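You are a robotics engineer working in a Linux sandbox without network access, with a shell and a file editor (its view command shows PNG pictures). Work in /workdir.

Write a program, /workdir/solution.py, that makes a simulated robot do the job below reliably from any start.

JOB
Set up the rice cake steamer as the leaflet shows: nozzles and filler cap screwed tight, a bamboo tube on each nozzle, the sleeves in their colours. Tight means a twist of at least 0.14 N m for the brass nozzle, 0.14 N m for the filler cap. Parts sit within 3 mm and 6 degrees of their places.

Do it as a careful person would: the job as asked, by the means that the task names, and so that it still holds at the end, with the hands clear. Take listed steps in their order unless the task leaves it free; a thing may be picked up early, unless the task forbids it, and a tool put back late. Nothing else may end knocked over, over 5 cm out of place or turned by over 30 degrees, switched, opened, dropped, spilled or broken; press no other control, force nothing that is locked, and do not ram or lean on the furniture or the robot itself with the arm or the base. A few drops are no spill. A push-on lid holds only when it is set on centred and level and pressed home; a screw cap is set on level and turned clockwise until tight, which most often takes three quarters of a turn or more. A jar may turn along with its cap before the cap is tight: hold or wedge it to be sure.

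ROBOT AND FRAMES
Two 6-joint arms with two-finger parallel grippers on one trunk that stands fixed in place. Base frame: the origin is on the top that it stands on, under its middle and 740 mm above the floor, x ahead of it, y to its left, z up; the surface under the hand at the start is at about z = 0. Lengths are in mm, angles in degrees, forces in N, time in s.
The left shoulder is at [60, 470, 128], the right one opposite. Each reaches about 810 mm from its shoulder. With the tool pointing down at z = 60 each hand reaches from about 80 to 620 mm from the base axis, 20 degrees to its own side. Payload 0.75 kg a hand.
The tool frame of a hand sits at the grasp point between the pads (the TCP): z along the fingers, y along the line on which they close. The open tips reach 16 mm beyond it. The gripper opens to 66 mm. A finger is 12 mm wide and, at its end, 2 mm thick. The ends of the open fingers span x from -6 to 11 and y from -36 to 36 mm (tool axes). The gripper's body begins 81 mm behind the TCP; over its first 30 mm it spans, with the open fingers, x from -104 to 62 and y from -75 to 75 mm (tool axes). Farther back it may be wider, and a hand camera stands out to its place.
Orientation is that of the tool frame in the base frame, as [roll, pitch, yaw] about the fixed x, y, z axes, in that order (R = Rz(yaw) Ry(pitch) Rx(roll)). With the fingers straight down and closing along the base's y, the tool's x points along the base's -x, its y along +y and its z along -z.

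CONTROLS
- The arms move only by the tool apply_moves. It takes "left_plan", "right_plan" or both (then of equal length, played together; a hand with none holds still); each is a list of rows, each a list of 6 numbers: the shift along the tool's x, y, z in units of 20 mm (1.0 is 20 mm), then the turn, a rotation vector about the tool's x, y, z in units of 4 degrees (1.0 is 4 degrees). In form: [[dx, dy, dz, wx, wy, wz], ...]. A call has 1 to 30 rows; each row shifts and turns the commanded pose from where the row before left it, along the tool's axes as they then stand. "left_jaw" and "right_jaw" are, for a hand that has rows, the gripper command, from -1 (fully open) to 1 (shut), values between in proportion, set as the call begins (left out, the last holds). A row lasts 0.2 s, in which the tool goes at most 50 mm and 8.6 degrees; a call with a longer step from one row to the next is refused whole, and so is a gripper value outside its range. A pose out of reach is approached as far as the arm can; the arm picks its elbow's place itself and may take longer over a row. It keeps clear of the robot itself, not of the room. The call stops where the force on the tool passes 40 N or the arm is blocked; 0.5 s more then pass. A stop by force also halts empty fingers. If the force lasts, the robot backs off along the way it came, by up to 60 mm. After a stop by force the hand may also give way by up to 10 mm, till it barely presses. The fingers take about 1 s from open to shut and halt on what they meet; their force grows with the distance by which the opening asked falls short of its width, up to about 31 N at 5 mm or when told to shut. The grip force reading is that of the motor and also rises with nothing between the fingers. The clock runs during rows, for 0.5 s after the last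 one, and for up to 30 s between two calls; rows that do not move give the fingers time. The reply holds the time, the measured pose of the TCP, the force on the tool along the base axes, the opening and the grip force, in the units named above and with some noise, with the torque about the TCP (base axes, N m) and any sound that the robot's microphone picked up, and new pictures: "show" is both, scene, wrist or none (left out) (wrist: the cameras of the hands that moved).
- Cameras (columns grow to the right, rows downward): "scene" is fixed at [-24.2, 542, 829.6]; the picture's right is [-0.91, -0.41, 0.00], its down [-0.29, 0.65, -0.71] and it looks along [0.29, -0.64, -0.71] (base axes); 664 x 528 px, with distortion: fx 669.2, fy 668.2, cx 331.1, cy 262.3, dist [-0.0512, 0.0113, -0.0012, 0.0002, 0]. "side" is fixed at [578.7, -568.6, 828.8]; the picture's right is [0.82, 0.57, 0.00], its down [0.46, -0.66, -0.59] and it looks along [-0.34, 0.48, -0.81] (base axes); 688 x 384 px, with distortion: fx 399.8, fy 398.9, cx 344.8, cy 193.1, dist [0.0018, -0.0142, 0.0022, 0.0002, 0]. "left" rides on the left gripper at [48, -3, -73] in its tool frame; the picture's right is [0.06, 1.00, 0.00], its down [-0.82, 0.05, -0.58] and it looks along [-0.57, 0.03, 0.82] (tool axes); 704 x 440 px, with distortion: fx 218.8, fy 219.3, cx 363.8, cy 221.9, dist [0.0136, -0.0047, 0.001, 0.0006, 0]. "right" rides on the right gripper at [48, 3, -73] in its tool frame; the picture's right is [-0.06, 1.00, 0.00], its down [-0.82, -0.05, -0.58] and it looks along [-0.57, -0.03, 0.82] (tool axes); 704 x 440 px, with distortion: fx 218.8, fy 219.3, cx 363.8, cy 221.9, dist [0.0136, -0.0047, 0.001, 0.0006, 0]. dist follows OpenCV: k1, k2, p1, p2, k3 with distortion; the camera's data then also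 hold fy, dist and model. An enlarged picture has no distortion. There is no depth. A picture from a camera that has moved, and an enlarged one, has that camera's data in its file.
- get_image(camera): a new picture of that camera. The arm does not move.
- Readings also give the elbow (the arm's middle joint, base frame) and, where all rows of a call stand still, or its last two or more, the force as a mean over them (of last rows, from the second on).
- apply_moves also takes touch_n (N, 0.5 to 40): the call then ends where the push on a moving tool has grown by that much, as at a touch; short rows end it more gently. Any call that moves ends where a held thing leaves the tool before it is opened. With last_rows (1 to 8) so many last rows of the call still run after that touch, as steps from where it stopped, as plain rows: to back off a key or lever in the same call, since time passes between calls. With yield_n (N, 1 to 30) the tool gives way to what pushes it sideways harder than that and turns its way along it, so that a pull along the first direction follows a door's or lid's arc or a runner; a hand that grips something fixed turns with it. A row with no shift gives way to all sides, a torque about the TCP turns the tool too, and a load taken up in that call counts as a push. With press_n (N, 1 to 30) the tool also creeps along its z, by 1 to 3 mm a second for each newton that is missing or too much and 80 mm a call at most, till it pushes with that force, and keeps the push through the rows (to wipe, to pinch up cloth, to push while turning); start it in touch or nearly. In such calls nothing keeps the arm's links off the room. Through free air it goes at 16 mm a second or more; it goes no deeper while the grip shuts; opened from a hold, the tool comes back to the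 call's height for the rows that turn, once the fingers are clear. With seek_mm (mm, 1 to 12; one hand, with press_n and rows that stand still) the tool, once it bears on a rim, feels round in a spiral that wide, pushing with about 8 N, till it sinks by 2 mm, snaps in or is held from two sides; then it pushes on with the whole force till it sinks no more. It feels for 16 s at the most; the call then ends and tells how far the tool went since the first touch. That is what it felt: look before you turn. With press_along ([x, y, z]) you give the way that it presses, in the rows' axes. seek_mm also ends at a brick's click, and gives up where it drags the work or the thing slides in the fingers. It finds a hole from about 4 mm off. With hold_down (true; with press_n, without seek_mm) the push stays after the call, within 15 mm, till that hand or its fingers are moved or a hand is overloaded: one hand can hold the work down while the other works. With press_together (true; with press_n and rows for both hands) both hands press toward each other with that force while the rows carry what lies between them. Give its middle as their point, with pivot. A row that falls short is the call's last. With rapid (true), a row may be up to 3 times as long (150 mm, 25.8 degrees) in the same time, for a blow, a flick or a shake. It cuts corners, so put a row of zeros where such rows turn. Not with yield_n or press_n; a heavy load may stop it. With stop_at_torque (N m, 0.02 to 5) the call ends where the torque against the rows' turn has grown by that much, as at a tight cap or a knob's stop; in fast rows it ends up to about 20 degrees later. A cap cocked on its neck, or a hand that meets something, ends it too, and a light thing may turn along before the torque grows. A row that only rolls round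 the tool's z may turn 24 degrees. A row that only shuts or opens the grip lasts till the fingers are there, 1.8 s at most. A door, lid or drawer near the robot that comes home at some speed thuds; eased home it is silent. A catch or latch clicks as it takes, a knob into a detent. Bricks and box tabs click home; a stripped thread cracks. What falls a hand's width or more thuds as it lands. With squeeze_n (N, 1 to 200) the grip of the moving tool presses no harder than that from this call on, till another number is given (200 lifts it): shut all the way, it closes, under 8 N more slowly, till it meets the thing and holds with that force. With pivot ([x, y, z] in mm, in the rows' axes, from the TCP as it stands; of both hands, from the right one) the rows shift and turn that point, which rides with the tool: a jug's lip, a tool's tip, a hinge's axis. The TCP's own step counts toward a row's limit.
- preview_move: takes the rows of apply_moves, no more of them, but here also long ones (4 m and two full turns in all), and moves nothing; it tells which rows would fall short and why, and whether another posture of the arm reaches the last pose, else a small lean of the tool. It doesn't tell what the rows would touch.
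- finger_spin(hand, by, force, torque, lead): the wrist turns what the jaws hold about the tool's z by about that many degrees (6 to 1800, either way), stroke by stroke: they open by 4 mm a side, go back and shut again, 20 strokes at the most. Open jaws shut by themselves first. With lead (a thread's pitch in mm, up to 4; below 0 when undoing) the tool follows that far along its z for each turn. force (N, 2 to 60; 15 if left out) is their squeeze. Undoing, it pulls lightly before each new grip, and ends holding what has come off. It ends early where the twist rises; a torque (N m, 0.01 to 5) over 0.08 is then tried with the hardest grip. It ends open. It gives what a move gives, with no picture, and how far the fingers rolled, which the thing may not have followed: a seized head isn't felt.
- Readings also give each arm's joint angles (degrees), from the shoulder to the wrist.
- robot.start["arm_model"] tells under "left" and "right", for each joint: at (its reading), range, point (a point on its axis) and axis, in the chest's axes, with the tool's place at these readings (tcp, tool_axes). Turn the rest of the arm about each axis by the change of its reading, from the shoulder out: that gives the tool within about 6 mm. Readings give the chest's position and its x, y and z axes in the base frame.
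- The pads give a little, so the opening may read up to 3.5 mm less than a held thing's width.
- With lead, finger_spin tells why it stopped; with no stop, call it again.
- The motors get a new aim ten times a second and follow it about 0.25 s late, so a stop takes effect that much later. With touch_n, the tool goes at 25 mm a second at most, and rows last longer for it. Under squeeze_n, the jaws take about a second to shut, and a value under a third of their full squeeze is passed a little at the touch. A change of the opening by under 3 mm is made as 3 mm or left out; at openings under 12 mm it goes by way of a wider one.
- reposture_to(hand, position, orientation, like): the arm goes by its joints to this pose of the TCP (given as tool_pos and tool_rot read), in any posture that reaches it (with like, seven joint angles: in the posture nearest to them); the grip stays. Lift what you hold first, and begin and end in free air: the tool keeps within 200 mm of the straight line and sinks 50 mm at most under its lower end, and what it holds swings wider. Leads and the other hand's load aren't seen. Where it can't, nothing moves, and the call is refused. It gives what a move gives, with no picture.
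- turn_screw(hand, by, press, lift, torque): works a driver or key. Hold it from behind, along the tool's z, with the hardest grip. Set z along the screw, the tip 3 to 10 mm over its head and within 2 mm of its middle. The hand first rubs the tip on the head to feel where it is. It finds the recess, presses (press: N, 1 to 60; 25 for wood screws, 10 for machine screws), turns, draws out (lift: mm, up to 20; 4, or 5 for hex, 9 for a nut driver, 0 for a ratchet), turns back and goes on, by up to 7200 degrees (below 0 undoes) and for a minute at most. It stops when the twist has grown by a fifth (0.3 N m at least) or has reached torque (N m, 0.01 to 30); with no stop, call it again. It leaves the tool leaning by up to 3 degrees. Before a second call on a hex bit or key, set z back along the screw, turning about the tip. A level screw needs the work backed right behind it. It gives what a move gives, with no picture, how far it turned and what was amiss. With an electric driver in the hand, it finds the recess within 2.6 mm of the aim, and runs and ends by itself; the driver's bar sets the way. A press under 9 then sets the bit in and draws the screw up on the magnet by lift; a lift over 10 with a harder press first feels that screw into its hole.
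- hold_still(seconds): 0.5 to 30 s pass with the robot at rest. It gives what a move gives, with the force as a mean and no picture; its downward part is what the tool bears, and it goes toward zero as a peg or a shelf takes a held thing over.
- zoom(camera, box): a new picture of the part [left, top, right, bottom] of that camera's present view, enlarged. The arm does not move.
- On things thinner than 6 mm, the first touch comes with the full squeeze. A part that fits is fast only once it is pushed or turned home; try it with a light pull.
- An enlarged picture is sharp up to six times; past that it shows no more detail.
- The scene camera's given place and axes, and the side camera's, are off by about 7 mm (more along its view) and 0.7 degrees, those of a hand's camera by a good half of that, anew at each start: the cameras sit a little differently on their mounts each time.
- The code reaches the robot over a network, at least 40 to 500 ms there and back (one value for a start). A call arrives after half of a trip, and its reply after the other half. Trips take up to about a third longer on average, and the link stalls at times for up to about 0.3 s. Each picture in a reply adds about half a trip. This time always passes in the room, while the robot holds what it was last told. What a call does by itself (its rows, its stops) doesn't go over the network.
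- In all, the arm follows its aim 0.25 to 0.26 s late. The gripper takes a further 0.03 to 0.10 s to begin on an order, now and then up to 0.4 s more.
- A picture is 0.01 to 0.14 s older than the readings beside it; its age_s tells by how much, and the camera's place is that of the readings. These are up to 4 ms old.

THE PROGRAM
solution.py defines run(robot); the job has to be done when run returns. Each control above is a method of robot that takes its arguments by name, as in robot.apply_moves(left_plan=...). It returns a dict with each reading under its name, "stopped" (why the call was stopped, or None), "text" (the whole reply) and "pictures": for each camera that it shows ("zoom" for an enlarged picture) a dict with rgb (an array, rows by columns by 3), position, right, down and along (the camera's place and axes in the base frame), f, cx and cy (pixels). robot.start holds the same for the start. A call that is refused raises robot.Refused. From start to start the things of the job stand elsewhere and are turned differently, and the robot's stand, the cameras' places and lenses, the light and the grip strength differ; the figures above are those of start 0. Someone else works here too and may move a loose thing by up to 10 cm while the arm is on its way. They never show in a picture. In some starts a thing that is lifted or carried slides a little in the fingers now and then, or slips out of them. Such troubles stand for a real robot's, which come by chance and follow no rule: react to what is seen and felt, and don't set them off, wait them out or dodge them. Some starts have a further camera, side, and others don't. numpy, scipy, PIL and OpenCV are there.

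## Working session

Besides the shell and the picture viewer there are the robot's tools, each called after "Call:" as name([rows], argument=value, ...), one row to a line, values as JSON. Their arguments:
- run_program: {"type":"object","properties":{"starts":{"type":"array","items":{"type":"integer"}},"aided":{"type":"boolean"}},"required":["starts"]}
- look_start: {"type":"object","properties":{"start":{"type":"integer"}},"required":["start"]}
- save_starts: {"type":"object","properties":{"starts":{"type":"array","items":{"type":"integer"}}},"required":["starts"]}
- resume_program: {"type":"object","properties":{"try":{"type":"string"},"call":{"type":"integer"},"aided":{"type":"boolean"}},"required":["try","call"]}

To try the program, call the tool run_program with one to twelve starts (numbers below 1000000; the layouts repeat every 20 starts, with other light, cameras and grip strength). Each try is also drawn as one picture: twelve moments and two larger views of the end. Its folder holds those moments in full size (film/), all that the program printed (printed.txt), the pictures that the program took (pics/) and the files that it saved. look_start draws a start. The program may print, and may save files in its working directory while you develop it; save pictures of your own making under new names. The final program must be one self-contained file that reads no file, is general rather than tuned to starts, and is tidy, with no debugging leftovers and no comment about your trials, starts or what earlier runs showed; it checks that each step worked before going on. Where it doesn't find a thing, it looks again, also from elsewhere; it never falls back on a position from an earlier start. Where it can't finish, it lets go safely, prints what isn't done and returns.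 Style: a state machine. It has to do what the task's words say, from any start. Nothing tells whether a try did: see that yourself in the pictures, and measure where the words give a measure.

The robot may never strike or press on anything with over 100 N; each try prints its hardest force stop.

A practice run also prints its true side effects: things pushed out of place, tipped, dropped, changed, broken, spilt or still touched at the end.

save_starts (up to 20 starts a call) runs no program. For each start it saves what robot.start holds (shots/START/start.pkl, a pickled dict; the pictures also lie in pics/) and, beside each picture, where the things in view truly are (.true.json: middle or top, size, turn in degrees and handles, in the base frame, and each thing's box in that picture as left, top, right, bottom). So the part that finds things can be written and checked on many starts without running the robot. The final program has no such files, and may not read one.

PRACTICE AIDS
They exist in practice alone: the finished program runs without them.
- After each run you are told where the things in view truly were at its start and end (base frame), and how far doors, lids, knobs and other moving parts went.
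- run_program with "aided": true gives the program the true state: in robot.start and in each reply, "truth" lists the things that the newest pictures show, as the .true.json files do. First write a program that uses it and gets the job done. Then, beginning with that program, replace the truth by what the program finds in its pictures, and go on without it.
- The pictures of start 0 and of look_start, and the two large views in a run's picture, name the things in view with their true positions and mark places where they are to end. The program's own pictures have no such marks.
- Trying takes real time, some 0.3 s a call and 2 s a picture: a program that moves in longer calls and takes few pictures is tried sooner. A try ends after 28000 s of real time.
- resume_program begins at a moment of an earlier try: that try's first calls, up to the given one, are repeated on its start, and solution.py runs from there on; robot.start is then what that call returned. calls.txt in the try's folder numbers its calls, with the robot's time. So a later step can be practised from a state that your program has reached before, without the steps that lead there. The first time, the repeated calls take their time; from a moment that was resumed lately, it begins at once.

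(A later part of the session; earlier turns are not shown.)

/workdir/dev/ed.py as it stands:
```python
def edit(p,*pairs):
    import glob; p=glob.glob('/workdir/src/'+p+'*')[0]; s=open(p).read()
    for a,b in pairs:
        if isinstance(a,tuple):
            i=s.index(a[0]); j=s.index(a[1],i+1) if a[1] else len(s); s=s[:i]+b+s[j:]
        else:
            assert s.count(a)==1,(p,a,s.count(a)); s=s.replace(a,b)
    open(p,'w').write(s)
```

Call:
run_program(starts=[204,207,216,221,233,239], aided=true)

```text
start 204: the program ran to its end; ended at 1142 s after 756 calls; force stops 0; side effects: none; picture: runs/023_start204/film.png
truly, at the start (base frame, mm): steamer boiler middle [199.0, -7.0, 45.0], turned 10.0 degrees; bamboo tube middle [94.0, -315.0, 55.0], turned -42.0 degrees; red rattan sleeve middle [273.0, -197.0, 24.0], turned -94.0 degrees; bamboo tube middle [267.0, -277.0, 59.0], turned -94.0 degrees; yellow rattan sleeve middle [362.0, -204.0, 24.0], turned -94.0 degrees; bamboo tube middle [357.0, -283.0, 59.0], turned -94.0 degrees; green rattan sleeve middle [85.0, -230.0, 20.0], turned -14.0 degrees; brass nozzle middle [156.0, 232.0, 22.0], turned -100.0 degrees; brass nozzle middle [218.0, 296.0, 22.0], turned -100.0 degrees; brass nozzle middle [264.0, 212.0, 22.0], turned -100.0 degrees; filler cap middle [322.0, 278.0, 14.0], turned -100.0 degrees; bamboo tray middle [270.0, -237.0, 9.0], turned -94.0 degrees; rice cake steamer leaflet middle [539.0, 38.0, 133.0], turned -89.0 degrees; nozzle tray middle [232.0, 258.0, 7.0], turned -100.0 degrees
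truly, at the end (base frame, mm): steamer boiler middle [217.0, -26.0, 45.0], turned 1.0 degrees; bamboo tube middle [166.0, -14.0, 148.0], turned 91.0 degrees; red rattan sleeve middle [166.0, -15.0, 150.0], turned -90.0 degrees; bamboo tube middle [215.0, 24.0, 149.0], turned -46.0 degrees; yellow rattan sleeve middle [215.0, 24.0, 150.0], turned -74.0 degrees; bamboo tube middle [267.0, -11.0, 148.0], turned -49.0 degrees; green rattan sleeve middle [267.0, -12.0, 150.0], turned 3.0 degrees; brass nozzle middle [267.0, -12.0, 96.0], turned 54.0 degrees; brass nozzle middle [216.0, 26.0, 96.0], turned 40.0 degrees; brass nozzle middle [167.0, -14.0, 96.0], turned 27.0 degrees; filler cap middle [218.0, -74.0, 88.0], turned -4.0 degrees; nozzle tray middle [232.0, 258.0, 7.0], turned -100.0 degrees; bamboo tray middle [269.0, -237.0, 9.0], turned -94.0 degrees
Setback: the left arm stopped in row 20 (left hand): the held thing left the tool; the commanded pose is now the measured one
Setback: the right arm stopped in row 11 (right hand): the held thing left the tool; the commanded pose is now the measured one
Setback: the boiler is not where it was
Setback: the left arm stopped in row 17 (left hand): the held thing left the tool; the commanded pose is now the measured one
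Setback: the left arm stopped in row 20 (left hand): the held thing left the tool; the commanded pose is now the measured one
Setback: the tube is not home
Setback: the yellow sleeve is not home
The steamer is set up.
cpu 88

start 207: the program ran to its end; ended at 1383 s after 990 calls; force stops 0; side effects: none; picture: runs/023_start207/film.png
truly, at the start (base frame, mm): steamer boiler middle [382.0, -54.0, 45.0], turned -87.0 degrees; bamboo tube middle [296.0, -293.0, 59.0], turned 175.0 degrees; red rattan sleeve middle [358.0, -257.0, 24.0], turned -89.0 degrees; bamboo tube middle [359.0, -337.0, 59.0], turned -89.0 degrees; yellow rattan sleeve middle [448.0, -256.0, 24.0], turned -89.0 degrees; bamboo tube middle [449.0, -336.0, 59.0], turned -89.0 degrees; green rattan sleeve middle [182.0, -331.0, 20.0], turned -130.0 degrees; brass nozzle middle [263.0, 171.0, 22.0], turned -98.0 degrees; brass nozzle middle [322.0, 239.0, 22.0], turned -98.0 degrees; brass nozzle middle [372.0, 156.0, 22.0], turned -98.0 degrees; filler cap middle [427.0, 224.0, 14.0], turned -98.0 degrees; nozzle tray middle [338.0, 201.0, 7.0], turned -98.0 degrees; bamboo tray middle [358.0, -297.0, 9.0], turned -89.0 degrees; rice cake steamer leaflet middle [630.0, -6.0, 133.0], turned -87.0 degrees
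truly, at the end (base frame, mm): steamer boiler middle [365.0, -115.0, 45.0], turned -90.0 degrees; bamboo tube middle [418.0, -115.0, 148.0], turned -123.0 degrees; red rattan sleeve middle [379.0, -64.0, 150.0], turned -165.0 degrees; bamboo tube middle [379.0, -165.0, 148.0], turned -88.0 degrees; yellow rattan sleeve middle [419.0, -115.0, 150.0], turned -104.0 degrees; bamboo tube middle [380.0, -65.0, 148.0], turned -77.0 degrees; green rattan sleeve middle [379.0, -165.0, 150.0], turned -115.0 degrees; brass nozzle middle [379.0, -165.0, 96.0], turned 120.0 degrees; brass nozzle middle [379.0, -65.0, 96.0], turned 104.0 degrees; brass nozzle middle [417.0, -115.0, 96.0], turned -88.0 degrees; filler cap middle [317.0, -115.0, 88.0], turned 31.0 degrees; bamboo tray middle [358.0, -297.0, 9.0], turned -89.0 degrees; nozzle tray middle [337.0, 202.0, 7.0], turned -98.0 degrees
Setback: the right arm stopped in row 11 (right hand): the held thing left the tool; the commanded pose is now the measured one
Setback: the right arm stopped in row 17 (right hand): the held thing left the tool; the commanded pose is now the measured one
Setback: the nozzle is not to be made out on the boiler
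Setback: the right arm stopped in row 20 (right hand): the held thing left the tool; the commanded pose is now the measured one
Setback: the boiler is not where it was
Setback: the right arm stopped in row 10 (right hand): the held thing left the tool; the commanded pose is now the measured one
The steamer is set up.
cpu 93

start 216: the program ran to its end; ended at 1111 s after 787 calls; force stops 2, the hardest at 41 N; side effects: none; picture: runs/023_start216/film.png
truly, at the start (base frame, mm): steamer boiler middle [258.0, -13.0, 45.0], turned -174.0 degrees; bamboo tube middle [-57.0, -195.0, 55.0], turned -155.0 degrees; red rattan sleeve middle [253.0, -208.0, 24.0], turned -88.0 degrees; bamboo tube middle [256.0, -288.0, 59.0], turned -88.0 degrees; yellow rattan sleeve middle [343.0, -205.0, 24.0], turned -88.0 degrees; bamboo tube middle [346.0, -285.0, 59.0], turned -88.0 degrees; green rattan sleeve middle [170.0, -286.0, 24.0], turned 0.0 degrees; brass nozzle middle [163.0, 200.0, 22.0], turned -103.0 degrees; brass nozzle middle [228.0, 262.0, 22.0], turned -103.0 degrees; brass nozzle middle [270.0, 175.0, 22.0], turned -103.0 degrees; filler cap middle [331.0, 238.0, 14.0], turned -103.0 degrees; bamboo tray middle [255.0, -248.0, 9.0], turned -88.0 degrees; rice cake steamer leaflet middle [539.0, -48.0, 133.0], turned -92.0 degrees; nozzle tray middle [240.0, 223.0, 7.0], turned -103.0 degrees
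truly, at the end (base frame, mm): steamer boiler middle [268.0, -30.0, 45.0], turned 178.0 degrees; bamboo tube middle [318.0, -46.0, 148.0], turned 159.0 degrees; red rattan sleeve middle [318.0, -46.0, 150.0], turned -92.0 degrees; bamboo tube middle [218.0, -41.0, 148.0], turned -46.0 degrees; yellow rattan sleeve middle [267.0, -82.0, 150.0], turned -45.0 degrees; bamboo tube middle [266.0, -82.0, 148.0], turned -45.0 degrees; green rattan sleeve middle [218.0, -41.0, 150.0], turned 73.0 degrees; brass nozzle middle [266.0, -82.0, 96.0], turned -126.0 degrees; brass nozzle middle [218.0, -41.0, 96.0], turned 21.0 degrees; brass nozzle middle [318.0, -45.0, 96.0], turned 53.0 degrees; filler cap middle [270.0, 18.0, 88.0], turned 16.0 degrees; bamboo tray middle [255.0, -248.0, 9.0], turned -88.0 degrees; nozzle tray middle [240.0, 223.0, 7.0], turned -103.0 degrees
Setback: the right arm stopped in row 19 (right hand): the held thing left the tool; the commanded pose is now the measured one
Setback: the nozzle is not where it was
Setback: the left arm stopped in row 15 (left hand): the held thing left the tool; the commanded pose is now the measured one
Setback: the left arm stopped in row 16 (left hand): the force on the tool passed its limit at 40 N (the readings are from after the stop); the commanded pose is now the measured one
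Setback: the right arm stopped in row 2 (right hand): the force on the tool passed its limit at 41 N (the readings are from after the stop); the commanded pose is now the measured one
Setback: the red sleeve is not home
The steamer is set up.
cpu 93

start 221: the program ran to its end; ended at 1095 s after 760 calls; force stops 0; side effects: none; picture: runs/023_start221/film.png
truly, at the start (base frame, mm): steamer boiler middle [305.0, -51.0, 45.0], turned -91.0 degrees; bamboo tube middle [142.0, -340.0, 55.0], turned 44.0 degrees; red rattan sleeve middle [320.0, -261.0, 24.0], turned -87.0 degrees; bamboo tube middle [325.0, -340.0, 59.0], turned -87.0 degrees; yellow rattan sleeve middle [410.0, -255.0, 24.0], turned -87.0 degrees; bamboo tube middle [414.0, -335.0, 59.0], turned -87.0 degrees; green rattan sleeve middle [132.0, -236.0, 20.0], turned 54.0 degrees; brass nozzle middle [223.0, 180.0, 22.0], turned -103.0 degrees; brass nozzle middle [288.0, 242.0, 22.0], turned -103.0 degrees; brass nozzle middle [330.0, 156.0, 22.0], turned -103.0 degrees; filler cap middle [390.0, 219.0, 14.0], turned -103.0 degrees; nozzle tray middle [300.0, 204.0, 7.0], turned -103.0 degrees; bamboo tray middle [322.0, -300.0, 9.0], turned -87.0 degrees; rice cake steamer leaflet middle [580.0, -55.0, 133.0], turned -90.0 degrees
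truly, at the end (base frame, mm): steamer boiler middle [305.0, -77.0, 45.0], turned -105.0 degrees; bamboo tube middle [306.0, -128.0, 148.0], turned -91.0 degrees; red rattan sleeve middle [331.0, -31.0, 150.0], turned -40.0 degrees; bamboo tube middle [331.0, -32.0, 148.0], turned -57.0 degrees; yellow rattan sleeve middle [356.0, -90.0, 150.0], turned -56.0 degrees; bamboo tube middle [356.0, -90.0, 148.0], turned -41.0 degrees; green rattan sleeve middle [306.0, -128.0, 150.0], turned 27.0 degrees; brass nozzle middle [331.0, -31.0, 96.0], turned 46.0 degrees; brass nozzle middle [355.0, -90.0, 96.0], turned -57.0 degrees; brass nozzle middle [305.0, -129.0, 96.0], turned 57.0 degrees; filler cap middle [259.0, -65.0, 88.0], turned -13.0 degrees; bamboo tray middle [322.0, -300.0, 9.0], turned -87.0 degrees; soy sauce cruet middle [350.0, 730.0, 171.0], turned -90.0 degrees; nozzle tray middle [300.0, 204.0, 7.0], turned -103.0 degrees; polvoron press leaflet middle [363.0, 830.0, 443.0], turned -90.0 degrees
Setback: the left arm stopped in row 17 (left hand): the held thing left the tool; the commanded pose is now the measured one
Setback: the right arm stopped in row 20 (right hand): the held thing left the tool; the commanded pose is now the measured one
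Setback: the right arm stopped in row 20 (right hand): the held thing left the tool; the commanded pose is now the measured one
Setback: the boiler is not where it was
Setback: the right arm stopped in row 16 (right hand): the held thing left the tool; the commanded pose is now the measured one
Setback: the left arm stopped in row 16 (left hand): the held thing left the tool; the commanded pose is now the measured one
The steamer is set up.
cpu 88

start 233: the program ran to its end; ended at 687 s after 448 calls; force stops 0; side effects: none; picture: runs/023_start233/film.png
truly, at the start (base frame, mm): steamer boiler middle [334.0, 40.0, 45.0], turned -176.0 degrees; bamboo tube middle [181.0, -251.0, 55.0], turned 72.0 degrees; red rattan sleeve middle [363.0, -161.0, 24.0], turned -90.0 degrees; bamboo tube middle [363.0, -241.0, 59.0], turned -90.0 degrees; yellow rattan sleeve middle [453.0, -161.0, 24.0], turned -90.0 degrees; bamboo tube middle [453.0, -241.0, 59.0], turned -90.0 degrees; green rattan sleeve middle [256.0, -174.0, 24.0], turned 21.0 degrees; brass nozzle middle [271.0, 267.0, 22.0], turned -95.0 degrees; brass nozzle middle [327.0, 337.0, 22.0], turned -95.0 degrees; brass nozzle middle [381.0, 258.0, 22.0], turned -95.0 degrees; filler cap middle [432.0, 329.0, 14.0], turned -95.0 degrees; bamboo tray middle [363.0, -201.0, 9.0], turned -90.0 degrees; nozzle tray middle [344.0, 301.0, 7.0], turned -95.0 degrees; rice cake steamer leaflet middle [640.0, 19.0, 133.0], turned -90.0 degrees
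truly, at the end (base frame, mm): steamer boiler middle [339.0, 44.0, 45.0], turned 157.0 degrees; bamboo tube middle [181.0, -251.0, 55.0], turned 72.0 degrees; red rattan sleeve middle [363.0, -161.0, 24.0], turned -90.0 degrees; bamboo tube middle [363.0, -241.0, 59.0], turned -90.0 degrees; yellow rattan sleeve middle [453.0, -161.0, 24.0], turned -90.0 degrees; bamboo tube middle [453.0, -241.0, 59.0], turned -90.0 degrees; green rattan sleeve middle [256.0, -174.0, 24.0], turned 21.0 degrees; brass nozzle middle [271.0, 267.0, 22.0], turned -95.0 degrees; brass nozzle middle [327.0, 337.0, 22.0], turned -95.0 degrees; brass nozzle middle [381.0, 258.0, 22.0], turned -95.0 degrees; filler cap middle [358.0, 88.0, 88.0], turned -7.0 degrees; nozzle tray middle [344.0, 301.0, 7.0], turned -95.0 degrees; bamboo tray middle [363.0, -201.0, 9.0], turned -90.0 degrees; salt shaker middle [400.0, -720.0, 158.0], turned -90.0 degrees
Setback: the left arm stopped in row 16 (left hand): the held thing left the tool; the commanded pose is now the measured one
Setback: the left arm stopped in row 9 (left hand): the held thing left the tool; the commanded pose is now the measured one
Setback: the cap is not on the boiler
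Setback: not to be seen: the cap
Setback: not to be seen: the cap
Setback: not to be seen: the cap
Setback: not to be seen: the cap
Setback: not to be seen: the cap
Setback: not to be seen: the cap
Not done: the cap at place 4, the nozzle at place 2, the nozzle at place 1, the nozzle at place 3, the tube at place 1, the tube at place 3, the tube at place 2, the sleeve at place 1, the sleeve at place 3, the sleeve at place 2
cpu 94

start 239: the program ran to its end; ended at 1060 s after 773 calls; force stops 0; side effects: none; picture: runs/023_start239/film.png
truly, at the start (base frame, mm): steamer boiler middle [288.0, -3.0, 45.0], turned -164.0 degrees; bamboo tube middle [78.0, -193.0, 55.0], turned -53.0 degrees; red rattan sleeve middle [321.0, -215.0, 24.0], turned -93.0 degrees; bamboo tube middle [318.0, -295.0, 59.0], turned -93.0 degrees; yellow rattan sleeve middle [411.0, -219.0, 24.0], turned -93.0 degrees; bamboo tube middle [407.0, -299.0, 59.0], turned -93.0 degrees; green rattan sleeve middle [52.0, -263.0, 20.0], turned -78.0 degrees; brass nozzle middle [223.0, 208.0, 22.0], turned -96.0 degrees; brass nozzle middle [280.0, 278.0, 22.0], turned -96.0 degrees; brass nozzle middle [332.0, 198.0, 22.0], turned -96.0 degrees; filler cap middle [384.0, 268.0, 14.0], turned -96.0 degrees; bamboo tray middle [319.0, -255.0, 9.0], turned -93.0 degrees; nozzle tray middle [296.0, 241.0, 7.0], turned -96.0 degrees; rice cake steamer leaflet middle [582.0, -11.0, 133.0], turned -88.0 degrees
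truly, at the end (base frame, mm): steamer boiler middle [281.0, 12.0, 45.0], turned -171.0 degrees; bamboo tube middle [233.0, -9.0, 148.0], turned -56.0 degrees; red rattan sleeve middle [333.0, 7.0, 150.0], turned -83.0 degrees; bamboo tube middle [332.0, 7.0, 148.0], turned -69.0 degrees; yellow rattan sleeve middle [289.0, -38.0, 150.0], turned -24.0 degrees; bamboo tube middle [289.0, -39.0, 148.0], turned -24.0 degrees; green rattan sleeve middle [233.0, -9.0, 150.0], turned -96.0 degrees; brass nozzle middle [289.0, -39.0, 96.0], turned 37.0 degrees; brass nozzle middle [332.0, 6.0, 96.0], turned 37.0 degrees; brass nozzle middle [233.0, -9.0, 96.0], turned 19.0 degrees; filler cap middle [273.0, 59.0, 88.0], turned -128.0 degrees; bamboo tray middle [319.0, -255.0, 9.0], turned -93.0 degrees; nozzle tray middle [296.0, 241.0, 7.0], turned -96.0 degrees; soy sauce cruet middle [350.0, 780.0, 171.0], turned -90.0 degrees
Setback: the nozzle is not to be made out on the boiler
The steamer is set up.
cpu 78
```

```bash
cd /workdir; cp -r src dev/src023; sed -n '/> fasten/,$p' runs/023_start233/log.txt | head -120 | cut -c1-150 | grep -v "> grasp\|> follow\|KEPT"
```

```text
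> fasten #75 t119
 > screw #75 t119 left cap
  roll 312.3 q6 161.5 l [337.4  88.4  94.4] F[-1.  1.  2.] tw0.07 o36.1
  > regrip #76 t125 left cap
   jaws 52.0 l [338.1  88.1  94.2] F[ 5. -8.  0.] tw-0.02 o52.1
   roll -323.8 q6 -161.7 l [337.4  87.3  94.7] F[ 4. -6.  1.] tw-0.04 o52.1
    fit #80 0.81 n196 rot [-0. -0.  0.] d [ 0.1 -0.  -1.1] at [337.3  87.9  82.2] tilt 0.0 | filler cap [-6.  0.  0.] tilt 0
   glide l [336.6  88.6  94.7] F[ 2. -2. -5.] tw0.00 o52.1 miss [-0.8  0.8 -0.6] rot [ 0.4  0.1 -0. ] 
   glide l [337.8  88.4  95.6] F[  8. -12.   1.] tw0.00 o52.1 miss [0.5 0.6 0.2] rot [-0.1  0.2  0.4] 
    jaws 0 l [337.8  88.1  95.9] F[  7. -10.   0.] tw0.06 o36.3
  roll 323.6 q6 161.8 l [338.   88.4  94.2] F[ 5. -7.  4.] tw0.02 o36.1
  > regrip #84 t139 left cap
   jaws 52.0 l [338.3  88.4  94.4] F[-1.  2. -2.] tw0.01 o52.1
   roll -324.2 q6 -161.8 l [338.   87.8  95.9] F[ 0. -1. -1.] tw-0.03 o52.1
    fit #88 0.81 n196 rot [-0.1 -0.   0. ] d [-0.2 -0.2 -1.2] at [337.2  87.7  80.4] tilt 0.1 | filler cap [-6.  0. -0.] tilt 0
   glide l [338.3  87.3  94.5] F[-4.  6. -0.] tw-0.02 o52.1 miss [ 1.1 -0.3  0.9] rot [-0.3  0.  -0. ] 
   glide l [337.6  87.1  94.1] F[ 1. -1. -0.] tw0.01 o52.1 miss [ 0.4 -0.6  0.5] rot [ 0.  -0.1  0.1] 
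    jaws 0 l [337.6  88.   93.2] F[-0.  1.  0.] tw-0.04 o36.9
  !! stopped in row 18 (left hand): the torque grew by the amount asked; the commanded pose is now the measured one
  roll 324.6 q6 111.8 l [337.8  88.7  91.5] F[-1.  1. -0.] tw0.00 o36.7
  > tighten #92 t156 left
   roll 2.5 q6 113.3 l [337.8  88.7  91.5] F[ 1. -1.  0.] tw0.07 o36.7
   roll 2.5 q6 116.3 l [337.8  88.7  91.4] F[0. 0. 1.] tw0.01 o36.7
   roll 2.5 q6 118.4 l [337.8  88.7  91.4] F[ 1. -1.  0.] tw0.09 o36.7
   roll 2.5 q6 121.0 l [337.8  88.7  91.4] F[ 1. -2.  0.] tw0.08 o36.7
   roll 2.5 q6 123.6 l [337.8  88.6  91.4] F[ 1. -2.  0.] tw0.10 o36.7
   roll 2.5 q6 126.2 l [337.8  88.7  91.4] F[ 1. -2.  0.] tw0.06 o36.7
   roll 2.5 q6 128.5 l [337.8  88.6  91.4] F[ 1. -1.  0.] tw0.07 o36.7
   roll 2.5 q6 131.2 l [337.9  88.6  91.4] F[-2.  3.  0.] tw0.04 o36.7
   roll 2.5 q6 133.3 l [337.9  88.5  91.4] F[-2.  4.  1.] tw0.06 o36.7
   roll 2.5 q6 135.7 l [337.9  88.5  91.4] F[-1.  2.  1.] tw0.08 o36.7
   roll 2.5 q6 138.5 l [337.9  88.6  91.4] F[-3.  6. -0.] tw0.03 o36.7
   roll 2.5 q6 141.0 l [337.8  88.5  91.3] F[-2.  4.  1.] tw0.06 o36.7
   roll 2.5 q6 143.3 l [337.8  88.5  91.3] F[-1.  3.  0.] tw0.09 o36.7
   roll 2.5 q6 145.7 l [337.8  88.5  91.3] F[ 3. -4.  2.] tw0.01 o36.7
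   roll 2.5 q6 148.1 l [337.8  88.4  91.3] F[-1.  2. -1.] tw0.06 o36.7
   roll 2.5 q6 151.1 l [337.8  88.5  91.3] F[ 2. -2. -0.] tw0.08 o36.7
   roll 2.5 q6 153.4 l [337.8  88.4  91.3] F[ 2. -2. -0.] tw0.02 o36.7
   roll 2.5 q6 155.9 l [337.8  88.4  91.3] F[ 3. -4.  2.] tw0.04 o36.7
   roll 2.5 q6 158.6 l [337.8  88.4  91.2] F[ 2. -2.  0.] tw0.02 o36.7
   roll 2.5 q6 161.1 l [337.8  88.3  91.2] F[ 1. -2.  0.] tw0.06 o36.7
   roll 2.5 q6 163.4 l [337.8  88.3  91.2] F[ 0. -2.  0.] tw0.05 o36.7
   roll 2.5 q6 166.0 l [337.7  88.2  91.2] F[-1.  4. -0.] tw-0.00 o36.7
   roll 2.5 q6 168.6 l [337.7  88.2  91.2] F[-2.  4.  1.] tw0.04 o36.7
  > regrip #115 t181 left cap
   jaws 52.0 l [336.8  87.5  91.7] F[-2.  3. -4.] tw-0.00 o51.7
   roll -330.7 q6 -161.4 l [336.   86.4  92.2] F[ 4. -4.  1.] tw0.02 o51.7
    fit #119 0.81 n196 rot [-0.1  0.   0. ] d [-0.   0.  -1.2] at [337.1  87.7  78.5] tilt 0.0 | filler cap [-6.  0. -0.] tilt 0
   glide l [338.2  88.   92.3] F[ 4. -6.  2.] tw0.02 o51.7 miss [1.1 0.3 0.6] rot [-0.  -0.1  0.5] 
   glide l [337.7  88.1  92.4] F[-1.  1. -1.] tw0.00 o51.7 miss [0.6 0.4 0.6] rot [-0.1  0.2  0.2] 
    jaws 0 l [337.6  88.3  92.4] F[ 0. -0.  1.] tw-0.01 o36.7
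  SETBACK the left arm stopped in row 16 (left hand): the held thing left the tool; the commanded pose is now the measured one #123 t196
> recover #123 t196
 > get_clear #123 t196 left
  jaws 52.0 l [360.  105.7  92.6] F[ 6. -7.  1.] tw0.00 o52.2
  > withdraw #125 t198 left
   glide l [360.5 105.2  99.6] F[ 1. -1. -6.] tw-0.04 o52.2 miss [ 0.4 -0.4 -1. ] rot [ 0.2  0.3 -0.1] 
   glide l [359.4 106.8 116.1] F[ 1. -1. -6.] tw-0.02 o52.2 miss [-0.6  1.1 -0.5] rot [-0.  -0.1  0.3] 
 > get_clear #127 t201 right
  > withdraw #127 t201 right
> choose #127 t201
> take_hold #127 t201
 > inspect #127 t201 left cap
  travel l [337.  174.8 201.8] F[ 7. -5.  3.] tw-0.08 o65.9 [-36.  -8. 109. -26.  58.  56.]
  > sight_boiler #128 t204 left
   fit #129 0.57 n213 rot [-0.  -0.2 -0.2] d [ 2.3 -0.6 -0.4] at [342.7  39.   -0.4] tilt 0.2 | steamer boil [-7. -0.  7.] tilt 0
   fit #129 0.95 n215 rot [-0.  -0.2  1.1] d [ 2.4 -0.6 -0.4] at [342.7  39.   -0.4] tilt 0.2 | steamer boil [-7. -0.  7.] tilt 0
  fit #129 0.88 n87 rot [-0.1 -0.1 -0. ] d [-0.2 -0.3 -1.1] at [343.4  86.9  76.8] tilt 0.3 | filler cap [-6.  0.  1.] tilt 0
  fit #129 0.87 n87 rot [-0.1 -0.  -0. ] d [-0.2 -0.1 -4. ] at [343.3  87.   76.9] tilt 0.2 | filler cap [-6. -0.  1.] tilt 0
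 > approach #129 t204 left cap
  travel l [345.8  87.8 148.3] F[-7. 11. -4.] tw-0.01 o52.1 [-55.  24.  70.   3.  87. 150.]
  glide l [342.9  86.3 109.7] F[ 1. -1.  3.] tw0.00 o52.1 miss [-0.4 -0.6 -0.6] rot [ 0.1  0.1 -0.1] 
   fit #132 0.77 n200 rot [ 0.   0.1 -0. ] d [-0.4 -0.3  1.1] at [343.   86.6  77.9] tilt 0.2 | filler cap [-6.  0.  0.] tilt 0
  glide l [342.6  86.3  94.2] F[-0. -0.  4.] tw0.01 o52.1 miss [-0.3 -0.4 -1.6] rot [ 0.2  0.1 -0.1] 
  glide l [342.2  87.   89. ] F[ 0. -1.  3.] tw0.03 o52.1 miss [-0.7  0.4  0.2] rot [ 0.2  0.1 -0.2] 
   jaws 0 l [342.6  87.4  88.7] F[-0.  0.  6.] tw-0.00 o36.5
 roll -311.9 q6 -161.5 l [342.9  88.5  90.1] F[-1.  1.  0.] tw-0.03 o36.5
> fasten #136 t222
 > screw #136 t222 left cap
  !! stopped in row 17 (left hand): the torque grew by the amount asked; the commanded pose is now the measured one
  roll 323.5 q6 95.5 l [342.   87.9  88.6] F[-2.  2. -0.] tw-0.05 o36.3
  > tighten #137 t227 left
   roll 2.5 q6 96.7 l [342.   87.8  88.7] F[-5.  6. -4.] tw0.02 o36.3
   roll 2.5 q6 99.1 l [342.2  87.8  88.6] F[0. 1. 2.] tw0.08 o36.3
   roll 2.5 q6 101.6 l [342.2  87.9  88.6] F[-1.  4. -0.] tw-0.00 o36.1
   roll 2.5 q6 104.5 l [342.2  87.9  88.6] F[-3.  5. -1.] tw0.02 o36.1
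   roll 2.5 q6 107.0 l [342.1  87.9  88.6] F[ 3. -3.  3.] tw0.02 o36.1
   roll 2.5 q6 108.9 l [342.1  87.8  88.6] F[-2.  2. -0.] tw0.06 o36.1
   roll 2.5 q6 112.2 l [342.1  87.9  88.6] F[-5.  7. -5.] tw0.03 o36.1
   roll 2.5 q6 114.3 l [342.1  88.   88.5] F[ 4. -7.  6.] tw0.03 o36.1
   roll 2.5 q6 116.5 l [342.1  87.9  88.5] F[-3.  3. -1.] tw0.04 o36.1
   roll 2.5 q6 119.5 l [342.1  88.   88.5] F[ 3. -5.  4.] tw0.06 o36.1
   roll 2.5 q6 121.9 l [342.1  87.9  88.5] F[ 4. -5.  4.] tw0.06 o36.1
   roll 2.5 q6 124.7 l [342.1  87.9  88.4] F[ 2. -4.  3.] tw0.01 o36.1
   roll 2.5 q6 126.7 l [342.1  87.8  88.5] F[-3.  4. -1.] tw0.06 o36.1
   roll 2.5 q6 129.5 l [342.1  87.9  88.4] F[ 4. -5.  3.] tw0.08 o36.1
   roll 2.5 q6 131.6 l [342.1  87.9  88.4] F[ 3. -5.  4.] tw0.09 o36.1
   roll 2.5 q6 133.7 l [342.1  87.9  88.4] F[-3.  4. -1.] tw0.10 o36.1
   roll 2.5 q6 136.5 l [342.1  87.9  88.4] F[-4.  4. -2.] tw0.13 o36.1
   roll 2.5 q6 138.5 l [342.1  87.9  88.3] F[ 3. -6.  4.] tw0.16 o36.1
   roll 2.5 q6 140.7 l [342.2  87.9  88.4] F[-1.  2. -0.] tw0.21 o36.1
   roll 1.2 q6 142.1 l [342.1  88.   88.3] F[ 5. -8.  7.] tw0.22 o36.1
   roll 1.2 q6 143.5 l [342.2  87.9  88.3] F[-4.  5. -3.] tw0.18 o36.1
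   roll 2.5 q6 145.3 l [342.2  87.9  88.3] F[ 0.  1. -0.] tw0.29 o36.1
   roll 1.2 q6 146.6 l [342.2  88.   88.3] F[-1.  2. -1.] tw0.23 o36.1
   roll 1.2 q6 147.6 l [342.2  88.   88.3] F[-1.  2. -1.] tw0.30 o36.1
  > regrip #161 t254 left cap
   jaws 52.0 l [341.3  87.5  88.2] F[ 2. -3.  1.] tw-0.01 o52.1
   roll -311.6 q6 -161.8 l [340.8  86.8  88.4] F[-3.  4. -3.] tw-0.06 o52.1
```

```bash
cd /workdir && sed -n '/> fasten/,$p' runs/023_start239/log.txt | grep -v "> grasp\|> follow\|KEPT\|roll [12]\.\|> regrip" | sed -n '38,125p' | cut -c1-140 | sed 's/ rot \[[^]]*\]//; s/ tilt.*//'
```

```text
 > withdraw #155 t214 left
  glide l [267.9  45.8  96.6] F[ 2. -2. -6.] tw0.04 o52.1 miss [-0.5  1.  -2.5] 
  glide l [268.6  44.9 113.6] F[-1. -0. -7.] tw0.02 o52.1 miss [ 0.2  0.2 -1.5] 
> check #157 t217
 > inspect #157 t217 left cap
  travel l [225.2  62.8 172.1] F[  4. -11.   2.] tw0.08 o65.7 [-78.  -2. 108.  29.  45. -54.]
  > sight_boiler #158 t219 left
   fit #159 0.91 n214 d [ 0.9  0.6 -0.2] at [282.6  -1.7  -0.2]
  fit #159 0.87 n85 d [-0.  -0.1 -1.1] at [268.8  44.2  77. ]
  fit #159 0.86 n85 d [-0.1 -0.1 -4. ] at [268.7  44.3  77.1]
 MISFIT the cap 3 0.38 off [ 0.1 -0.  -1.1]
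> choose #159 t219
> fetch #159 t219
 > approach #159 t219 left nozzle
  travel l [219.3 205.   88.1] F[ 5. -9. -1.] tw-0.06 o46.0 [-61.  -5. 121.   2.  61.  -2.]
  > sight #160 t223 left nozzle
   fit #161 0.86 n193 d [-0.4  0.2  0.5] at [214.2 208.2   3.2]
  glide l [213.5 207.9  54.9] F[ 1. -1.  4.] tw0.01 o46.0 miss [-0.7 -0.3  1.1] 
  > sight #162 t226 left nozzle
   fit #163 0.88 n310 d [ 0.6 -0.4 -0.4] at [214.7 207.7   2.9]
  glide l [213.2 208.3  19.8] F[ 0. -1.  4.] tw0.02 o46.0 miss [-1.5  0.6 -0.6] 
  glide l [215.4 208.2  13.5] F[ 2. -3.  4.] tw-0.06 o46.0 miss [0.7 0.5 0.1] 
   jaws 0 l [215.2 208.3  12.6] F[ 2. -2.  8.] tw0.04 o31.2
 > lift #166 t230 left
  glide l [216.1 207.7  17.3] F[ 1.  0. -9.] tw-0.08 o31.2 miss [ 0.9 -0.7  0.7] 
  glide l [216.2 207.3  22.5] F[ 3. -3. -7.] tw0.02 o31.2 miss [ 1.1 -1.1 -0.1] 
  glide l [214.2 209.   28.8] F[ 0.  0. -8.] tw-0.05 o31.2 miss [-1.1  0.7 -1.8] 
> put_aside #170 t236
 > hover #170 t236 left
  travel l [283.8   0.2 133.7] F[-8. 17. -6.] tw0.01 o31.2 [-66.  35.  53.   1.  89.  -9.]
  > sight_held #171 t240 left
   fit #172 0.84 n177 d [ 0.1 -0.2 -0.2] at [283.8  -0.6 124.4]
 > put_down #172 t240 left
  glide l [281.4  -2.  106. ] F[  9. -21.   2.] tw0.01 o31.2 miss [-0.9 -0.4 -2.9] 
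  > sight_held #173 t242 left
   fit #174 0.83 n177 d [0.  0.1 0.1] at [281.3  -2.4  96.1]
  glide l [281.5  -2.6  93.4] F[  9. -17.   1.] tw0.01 o31.2 miss [-0.8 -1.   0.5] 
  glide l [284.9   0.1  86.7] F[ 2. -7.  8.] tw-0.06 o31.2 miss [ 2.5  1.6 -0.1] 
  glide l [284.9   0.   86.6] F[-1.  4.  9.] tw-0.09 o31.2 miss [ 2.5  1.6 -0.2] f7
  jaws 46.0 l [282.3  -2.9  86.9] F[-2.  2. -5.] tw-0.02 o46.4
  > withdraw #179 t248 left
   glide l [282.2  -2.6  94.6] F[ 0.  1. -6.] tw-0.00 o46.4 miss [-0.1  0.2 -0.4] 
   glide l [281.4  -1.9 127.6] F[-0. -1. -6.] tw-0.01 o46.4 miss [-0.9  0.9 -1.4] 
> choose #181 t251
> fetch #181 t251
 > approach #181 t251 right nozzle
  travel l [242.  403.3 308.9] F[ 6. -2.  6.] tw0.03 o46.4 [-20. -27.  98.   0. 109.  -0.]
  travel r [281.2  -2.4 157.5] F[ -8. -16.  -5.] tw-0.01 o46.0 [64. 36. 46.  1. 96. -9.]
  > sight #183 t257 right nozzle
   fit #184 0.77 n202 d [ 0.4  0.  -0.1] at [285.3  -0.2  76.8]
  glide r [289.2   1.1 128.7] F[10. 19.  2.] tw-0.03 o46.0 miss [3.9 1.3 1.3] 
  glide r [287.   -1.2 124.8] F[10. 19.  4.] tw0.03 o46.0 miss [ 1.7 -1.  -2.5] 
  glide r [286.1  -1.4 126.8] F[ 2.  3. -5.] tw0.04 o46.0 miss [ 0.8 -1.2 -0.5] 
  > sight #187 t262 right nozzle
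   fit #188 0.84 n312 d [-0.4 -0.6  0.5] at [284.8  -0.9  77.3]
  glide r [283.8   0.1  96.3] F[2. 2. 5.] tw-0.01 o46.0 miss [-0.9  0.9  1.5] 
  glide r [283.5  -1.8  85.9] F[ -6. -14.  -2.] tw-0.01 o46.0 miss [-1.3 -1.  -1.9] 
  glide r [286.1  -1.4  86.2] F[-0. -0. -6.] tw-0.04 o46.0 miss [ 1.4 -0.5 -1.6] 
  glide r [286.2  -1.1  86.1] F[ 9. 17. -0.] tw0.01 o46.0 miss [ 1.5 -0.3 -1.7] 
   jaws 0 r [286.1  -1.7  86.3] F[ 8. 16. -0.] tw0.01 o30.8
 > lift #193 t269 right
  glide r [286.2  -2.2  88.2] F[-0.  3. -6.] tw-0.02 o30.8 miss [ 0.1 -0.6 -2.2] 
  glide r [283.8  -1.1  94. ] F[ 1.  1. -7.] tw0.05 o30.8 miss [-2.4  0.5 -2.4] 
  glide r [285.8  -2.6 101.9] F[ 1.  2. -7.] tw-0.03 o30.8 miss [-0.3 -0.9 -2.5] 
MOVE the nozzle 1 right cost 2.4 1.9 lean 0
> set_on #197 t274
 > hover #197 t274 right
  travel r [299.5 -52.  138.8] F[ 9. 15.  0.] tw0.00 o30.8 [  60.   25.   68.    1.   86. -150.]
  > sight_held #198 t280 right
   fit #199 0.86 n171 d [ 0.2  0.2 -0. ] at [299.5 -51.3 129.4]
 > sight_boiler #199 t280 right
  fit #200 0.87 n136 d [-0.7 -0.3  0.1] at [281.6  -2.1   0.1]
 > sight_seat #200 t280 right
  fit #201 0.70 n16 d [ 0.5 -0.2 -0. ] at [297.1 -52.3   0. ]
 > enter #201 t280 right
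  glide r [296.6 -52.9 111. ] F[ 5. 10.  1.] tw0.03 o30.8 miss [-0.8 -0.6 -2.1] 
  > sight_held #202 t281 right
   fit #203 0.87 n171 d [-0.  0. -0.] at [296.6 -52.1 102. ]
  glide r [298.3 -53.7 105.2] F[3. 4. 3.] tw0.01 o30.8 miss [ 1.  -1.4 -0.9] 
  glide r [297.2 -52.7  99.7] F[2. 0. 2.] tw0.05 o30.8 miss [-0.1 -0.4 -1.4] 
  glide r [296.5 -53.1  92.9] F[ 2.  4. 10.] tw0.01 o30.8 miss [-0.7 -0.8 -1.2] 
  glide r [296.6 -53.2  93. ] F[ 0. -1. -3.] tw0.01 o30.8 miss [-0.7 -0.9 -1.1] f4
> fasten #207 t287
 > screw #207 t287 right nozzle
  !! stopped in row 15 (right hand): the torque grew by the amount asked; the commanded pose is now the measured on
  roll 312.1 q6 54.4 r [297.  -52.9  92.2] F[3. 8. 5.] tw-0.01 o30.8
  > tighten #208 t291 right
   jaws 46.0 r [296.8 -53.   92.5] F[-2. -3. -4.] tw-0.01 o45.6
```

```bash
cd /workdir && for r in 204 207 216 221 239; do echo $r; grep "MISFIT" runs/023_start$r/log.txt | sed 's/.*MISFIT the //' | tr -s ' ' | awk '{printf "%s; ", $0} END{print ""}' | sed 's/ off / /g; s/tilt/t/g; s/sleeve/sl/g; s/nozzle/nz/g'; done; grep -h -B12 "nozzle is not to be made" runs/023_start239/log.txt | cut -c1-150
```

```text
204
cap 3 0.43 [-0.2 -0.2 -1.3] t 1.1; nz 2 0.06 [-0.1 0. -0.1] t 0.3; nz 0 0.08 [ 0.1 -0.1 -0.2] t 0.4; nz 1 0.06 [-0.1 -0.1 0.1] t 0.3; tube 1 0.37 [-0.7 -0.8 0.2] t 1.1; tube 2 0.66 [-0.5 0.9 1.7] t 1.1; tube 2 0.62 [-0.4 0.9 1.6] t 1.1; tube 0 0.52 [-0.8 -1.1 0.8] t 1.2; tube 1 0.43 [-1.1 0.4 -0.5] t 1.5; yellow sl 1 0.78 [-1.5 0.3 -1.8] t 1.5; tube 1 0.57 [-1. 0.3 1.4] t 2.0; yellow sl 1 0.58 [-1.3 0.6 1. ] t 1.8; tube 2 0.38 [0.1 0.3 1.1] t 0.3; green sl 2 0.28 [ 0.1 0.6 -0.6] t 0.3; tube 0 0.55 [-0.4 0.5 1.5] t 0.5; red sl 0 0.28 [-0.3 0.3 -0.7] t 1.0; tube 0 0.57 [-0.3 0.5 1.6] t 0.4; red sl 0 0.20 [-0.2 0.3 -0.5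] t 0.9; tube 1 0.71 [-0.8 0.5 1.9] t 1.8; yellow sl 1 0.58 [-1.3 0.7 1. ] t 1.9; tube 2 0.13 [ 0.2 -0.3 0.2] t 0.6; green sl 2 0.64 [ 0.1 -0.3 -1.9] t 0.1; cap 3 0.39 [ 0.2 -0.1 -1.1] t 0.3; 
207
cap 3 0.29 [ 0.1 -0.2 -0.8] t 0.6; nz 2 0.09 [ 0. 0. -0.3] t 0.2; nz 1 0.24 [ 0.2 -0.1 -0.7] t 0.4; nz 0 0.25 [ 0.2 -0. -0.7] t 0.2; tube 0 0.39 [ 0.4 -1.1 0.2] t 1.0; tube 1 0.36 [-0.5 -0.3 0.9] t 0.8; tube 2 0.31 [-0.3 0.3 0.8] t 0.3; tube 0 0.34 [0.5 0.1 0.9] t 0.9; red sl 0 0.36 [ 0.4 0.7 -0.7] t 0.5; tube 1 0.33 [0.1 0.9 0.5] t 0.8; yellow sl 1 0.31 [ 0.4 0.8 -0.3] t 0.8; tube 2 0.14 [-0.2 -0.1 -0.3] t 0.3; green sl 2 0.32 [-0.1 0.1 -0.9] t 0.2; tube 0 0.19 [ 0.6 -0.1 0.1] t 0.6; red sl 0 0.27 [ 0.1 0.1 -0.8] t 0.1; tube 1 0.12 [ 0.2 0.3 -0.1] t 0.6; yellow sl 1 0.23 [0.5 0.2 0.4] t 0.8; tube 2 0.29 [-0.3 -0.1 -0.8] t 0.3; green sl 2 0.50 [-0.1 0.2 -1.5] t 0.1; cap 3 0.35 [ 0.1 -0.2 -1. ] t 0.2; 
216
cap 3 0.40 [ 0.1 -0.3 -1.1] t 0.2; nz 1 0.22 [ 0.2 0. -0.6] t 0.3; nz 0 0.25 [-0. 0.1 -0.7] t 0.1; nz 2 0.16 [ 0. 0.1 -0.5] t 0.4; tube 0 0.22 [-0.2 -0.3 -0.6] t 0.7; tube 2 0.37 [ 0.6 -0.5 0.8] t 1.1; tube 1 0.21 [ 0.5 -0.1 0.4] t 0.1; tube 0 0.30 [-0.1 0.1 -0.9] t 0.2; red sl 0 0.78 [-0. 0.4 -2.3] t 0.5; tube 0 0.18 [ 0. -0. -0.5] t 0.2; red sl 0 0.66 [ 0.1 0.2 -2. ] t 0.4; tube 0 0.24 [-0. 0.3 -0.7] t 0.4; red sl 0 0.64 [ 0.4 0.4 -1.9] t 0.9; tube 2 0.10 [-0.3 0. 0. ] t 0.5; green sl 2 0.48 [-0.7 0.5 -1.2] t 0.7; tube 1 0.08 [ 0.1 -0.1 0.2] t 0.1; yellow sl 1 0.31 [ 0.1 0.4 -0.8] t 1.2; tube 0 0.08 [ 0.3 0. -0. ] t 0.3; red sl 0 0.57 [ 0.4 0.3 -1.7] t 0.3; tube 1 0.26 [ 0.3 -0.1 0.7] t 0.3; yellow sl 1 0.22 [ 0.2 0.4 -0.5] t 1.1; tube 2 0.15 [-0.1 -0. 0.4] t 0.5; green sl 2 0.35 [-0.5 0.6 -0.7] t 0.6; cap 3 0.37 [ 0.2 -0.3 -1.1] t 0.2; 
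221
cap 3 0.35 [-0. -0.1 -1. ] t 0.4; nz 2 0.17 [-0.1 -0. -0.5] t 0.8; nz 1 0.18 [-0.1 -0.1 -0.5] t 0.5; nz 0 0.14 [-0.1 -0.1 -0.1] t 0.8; tube 0 0.35 [ 0.7 -0.3 -0.7] t 0.8; tube 1 0.13 [0.3 0.1 0.2] t 0.6; tube 2 0.37 [-0.8 0.7 -0.2] t 0.9; tube 0 0.15 [-0.3 -0.3 -0.2] t 0.3; red sl 0 0.50 [-0.1 -0.2 -1.5] t 0.5; tube 1 0.15 [ 0.3 0.1 -0.3] t 0.4; yellow sl 1 0.27 [ 0.3 0.1 -0.7] t 0.5; tube 2 0.21 [-0.4 0.5 0.1] t 0.8; green sl 2 0.29 [-0.5 0.7 0. ] t 0.6; tube 0 0.30 [ 0.2 -0. -0.9] t 0.4; red sl 0 0.65 [ 0.2 0. -1.9] t 0.4; tube 1 0.24 [-0.1 -0.4 0.6] t 0.3; yellow sl 1 0.21 [ 0.1 -0.5 0.4] t 0.4; tube 2 0.27 [ 0.2 0.7 -0.4] t 0.9; green sl 2 0.58 [ 0.1 1.4 -1. ] t 1.7; cap 3 0.67 [ 0.6 -0.3 -1.9] t 0.2; 
239
cap 3 0.38 [ 0.1 -0. -1.1] t 0.1; nz 1 0.25 [ 0.1 0.1 -0.7] t 0.8; nz 0 0.09 [-0.2 0.1 -0.1] t 0.5; nz 2 0.15 [-0.3 0. -0.3] t 0.5; tube 0 0.23 [ 0.4 -0.3 0.5] t 0.2; tube 2 0.32 [ 0.4 -0.2 0.8] t 0.2; tube 1 0.33 [0.1 0.1 1. ] t 0.1; tube 0 0.18 [-0.3 0.4 -0.2] t 0.8; red sl 0 0.30 [-0.5 0.4 -0.6] t 1.0; tube 2 0.27 [0.6 0. 0.5] t 0.3; green sl 2 0.20 [0.3 0. 0.4] t 1.2; tube 1 0.21 [-0. -0.3 0.5] t 0.2; yellow sl 1 0.25 [-0.1 -0.2 0.7] t 1.1; tube 0 0.08 [0.2 0.2 0. ] t 0.3; red sl 0 0.56 [ 0.1 0.7 -1.5] t 0.4; tube 1 0.20 [ 0. -0.2 0.5] t 0.3; yellow sl 1 0.18 [-0.3 -0.1 0.5] t 1.0; tube 2 0.20 [ 0.4 -0.3 0.4] t 0.2; green sl 2 0.26 [0.3 0. 0.3] t 1.5; cap 3 0.34 [ 0.1 0.1 -1. ] t 0.2; 
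   roll -324.2 q6 -161.9 l [333.7  -1.3  88.9] F[  6. -12.   2.] tw-0.01 o46.0
   > follow #375 t524 left nozzle
    fit #376 0.85 n233 rot [-0.1  0.   0. ] d [0.2 0.7 0.3] at [334.3  -0.7  78.5] tilt 0.1 | brass nozzle [ 6. -0.  0.] tilt 0
   glide l [333.6  -0.8  87.3] F[-7. 10. -0.] tw0.00 o46.0 miss [-0.7 -0.1 -1.5] rot [0.  0.2 0. ] 
   > grasp #377 t526 left nozzle
    jaws 0 l [334.4  -0.1  86.5] F[-10.  19.  -1.] tw-0.00 o31.5
  roll 324.0 q6 160.9 l [343.9   1.6  85.2] F[ 6. -7.  0.] tw0.12 o27.4
  > regrip #379 t534 left nozzle
   jaws 46.0 l [336.8   0.4  85.4] F[-5.  9. -3.] tw0.03 o46.4
   roll -323.9 q6 -161.8 l [336.3   0.4  83.9] F[-4.  8. -2.] tw-0.06 o46.4
   > follow #382 t540 left nozzle
    fit #383 0.42 n225 rot [ 0. -0. -0.] d [ 1.   7.2 -0.1] at [335.3   6.5  78.1] tilt 0.1 | brass nozzle [ 7.  2. -0.] tilt 0
    SETBACK the nozzle is not to be made out on the boiler #383 t540
```

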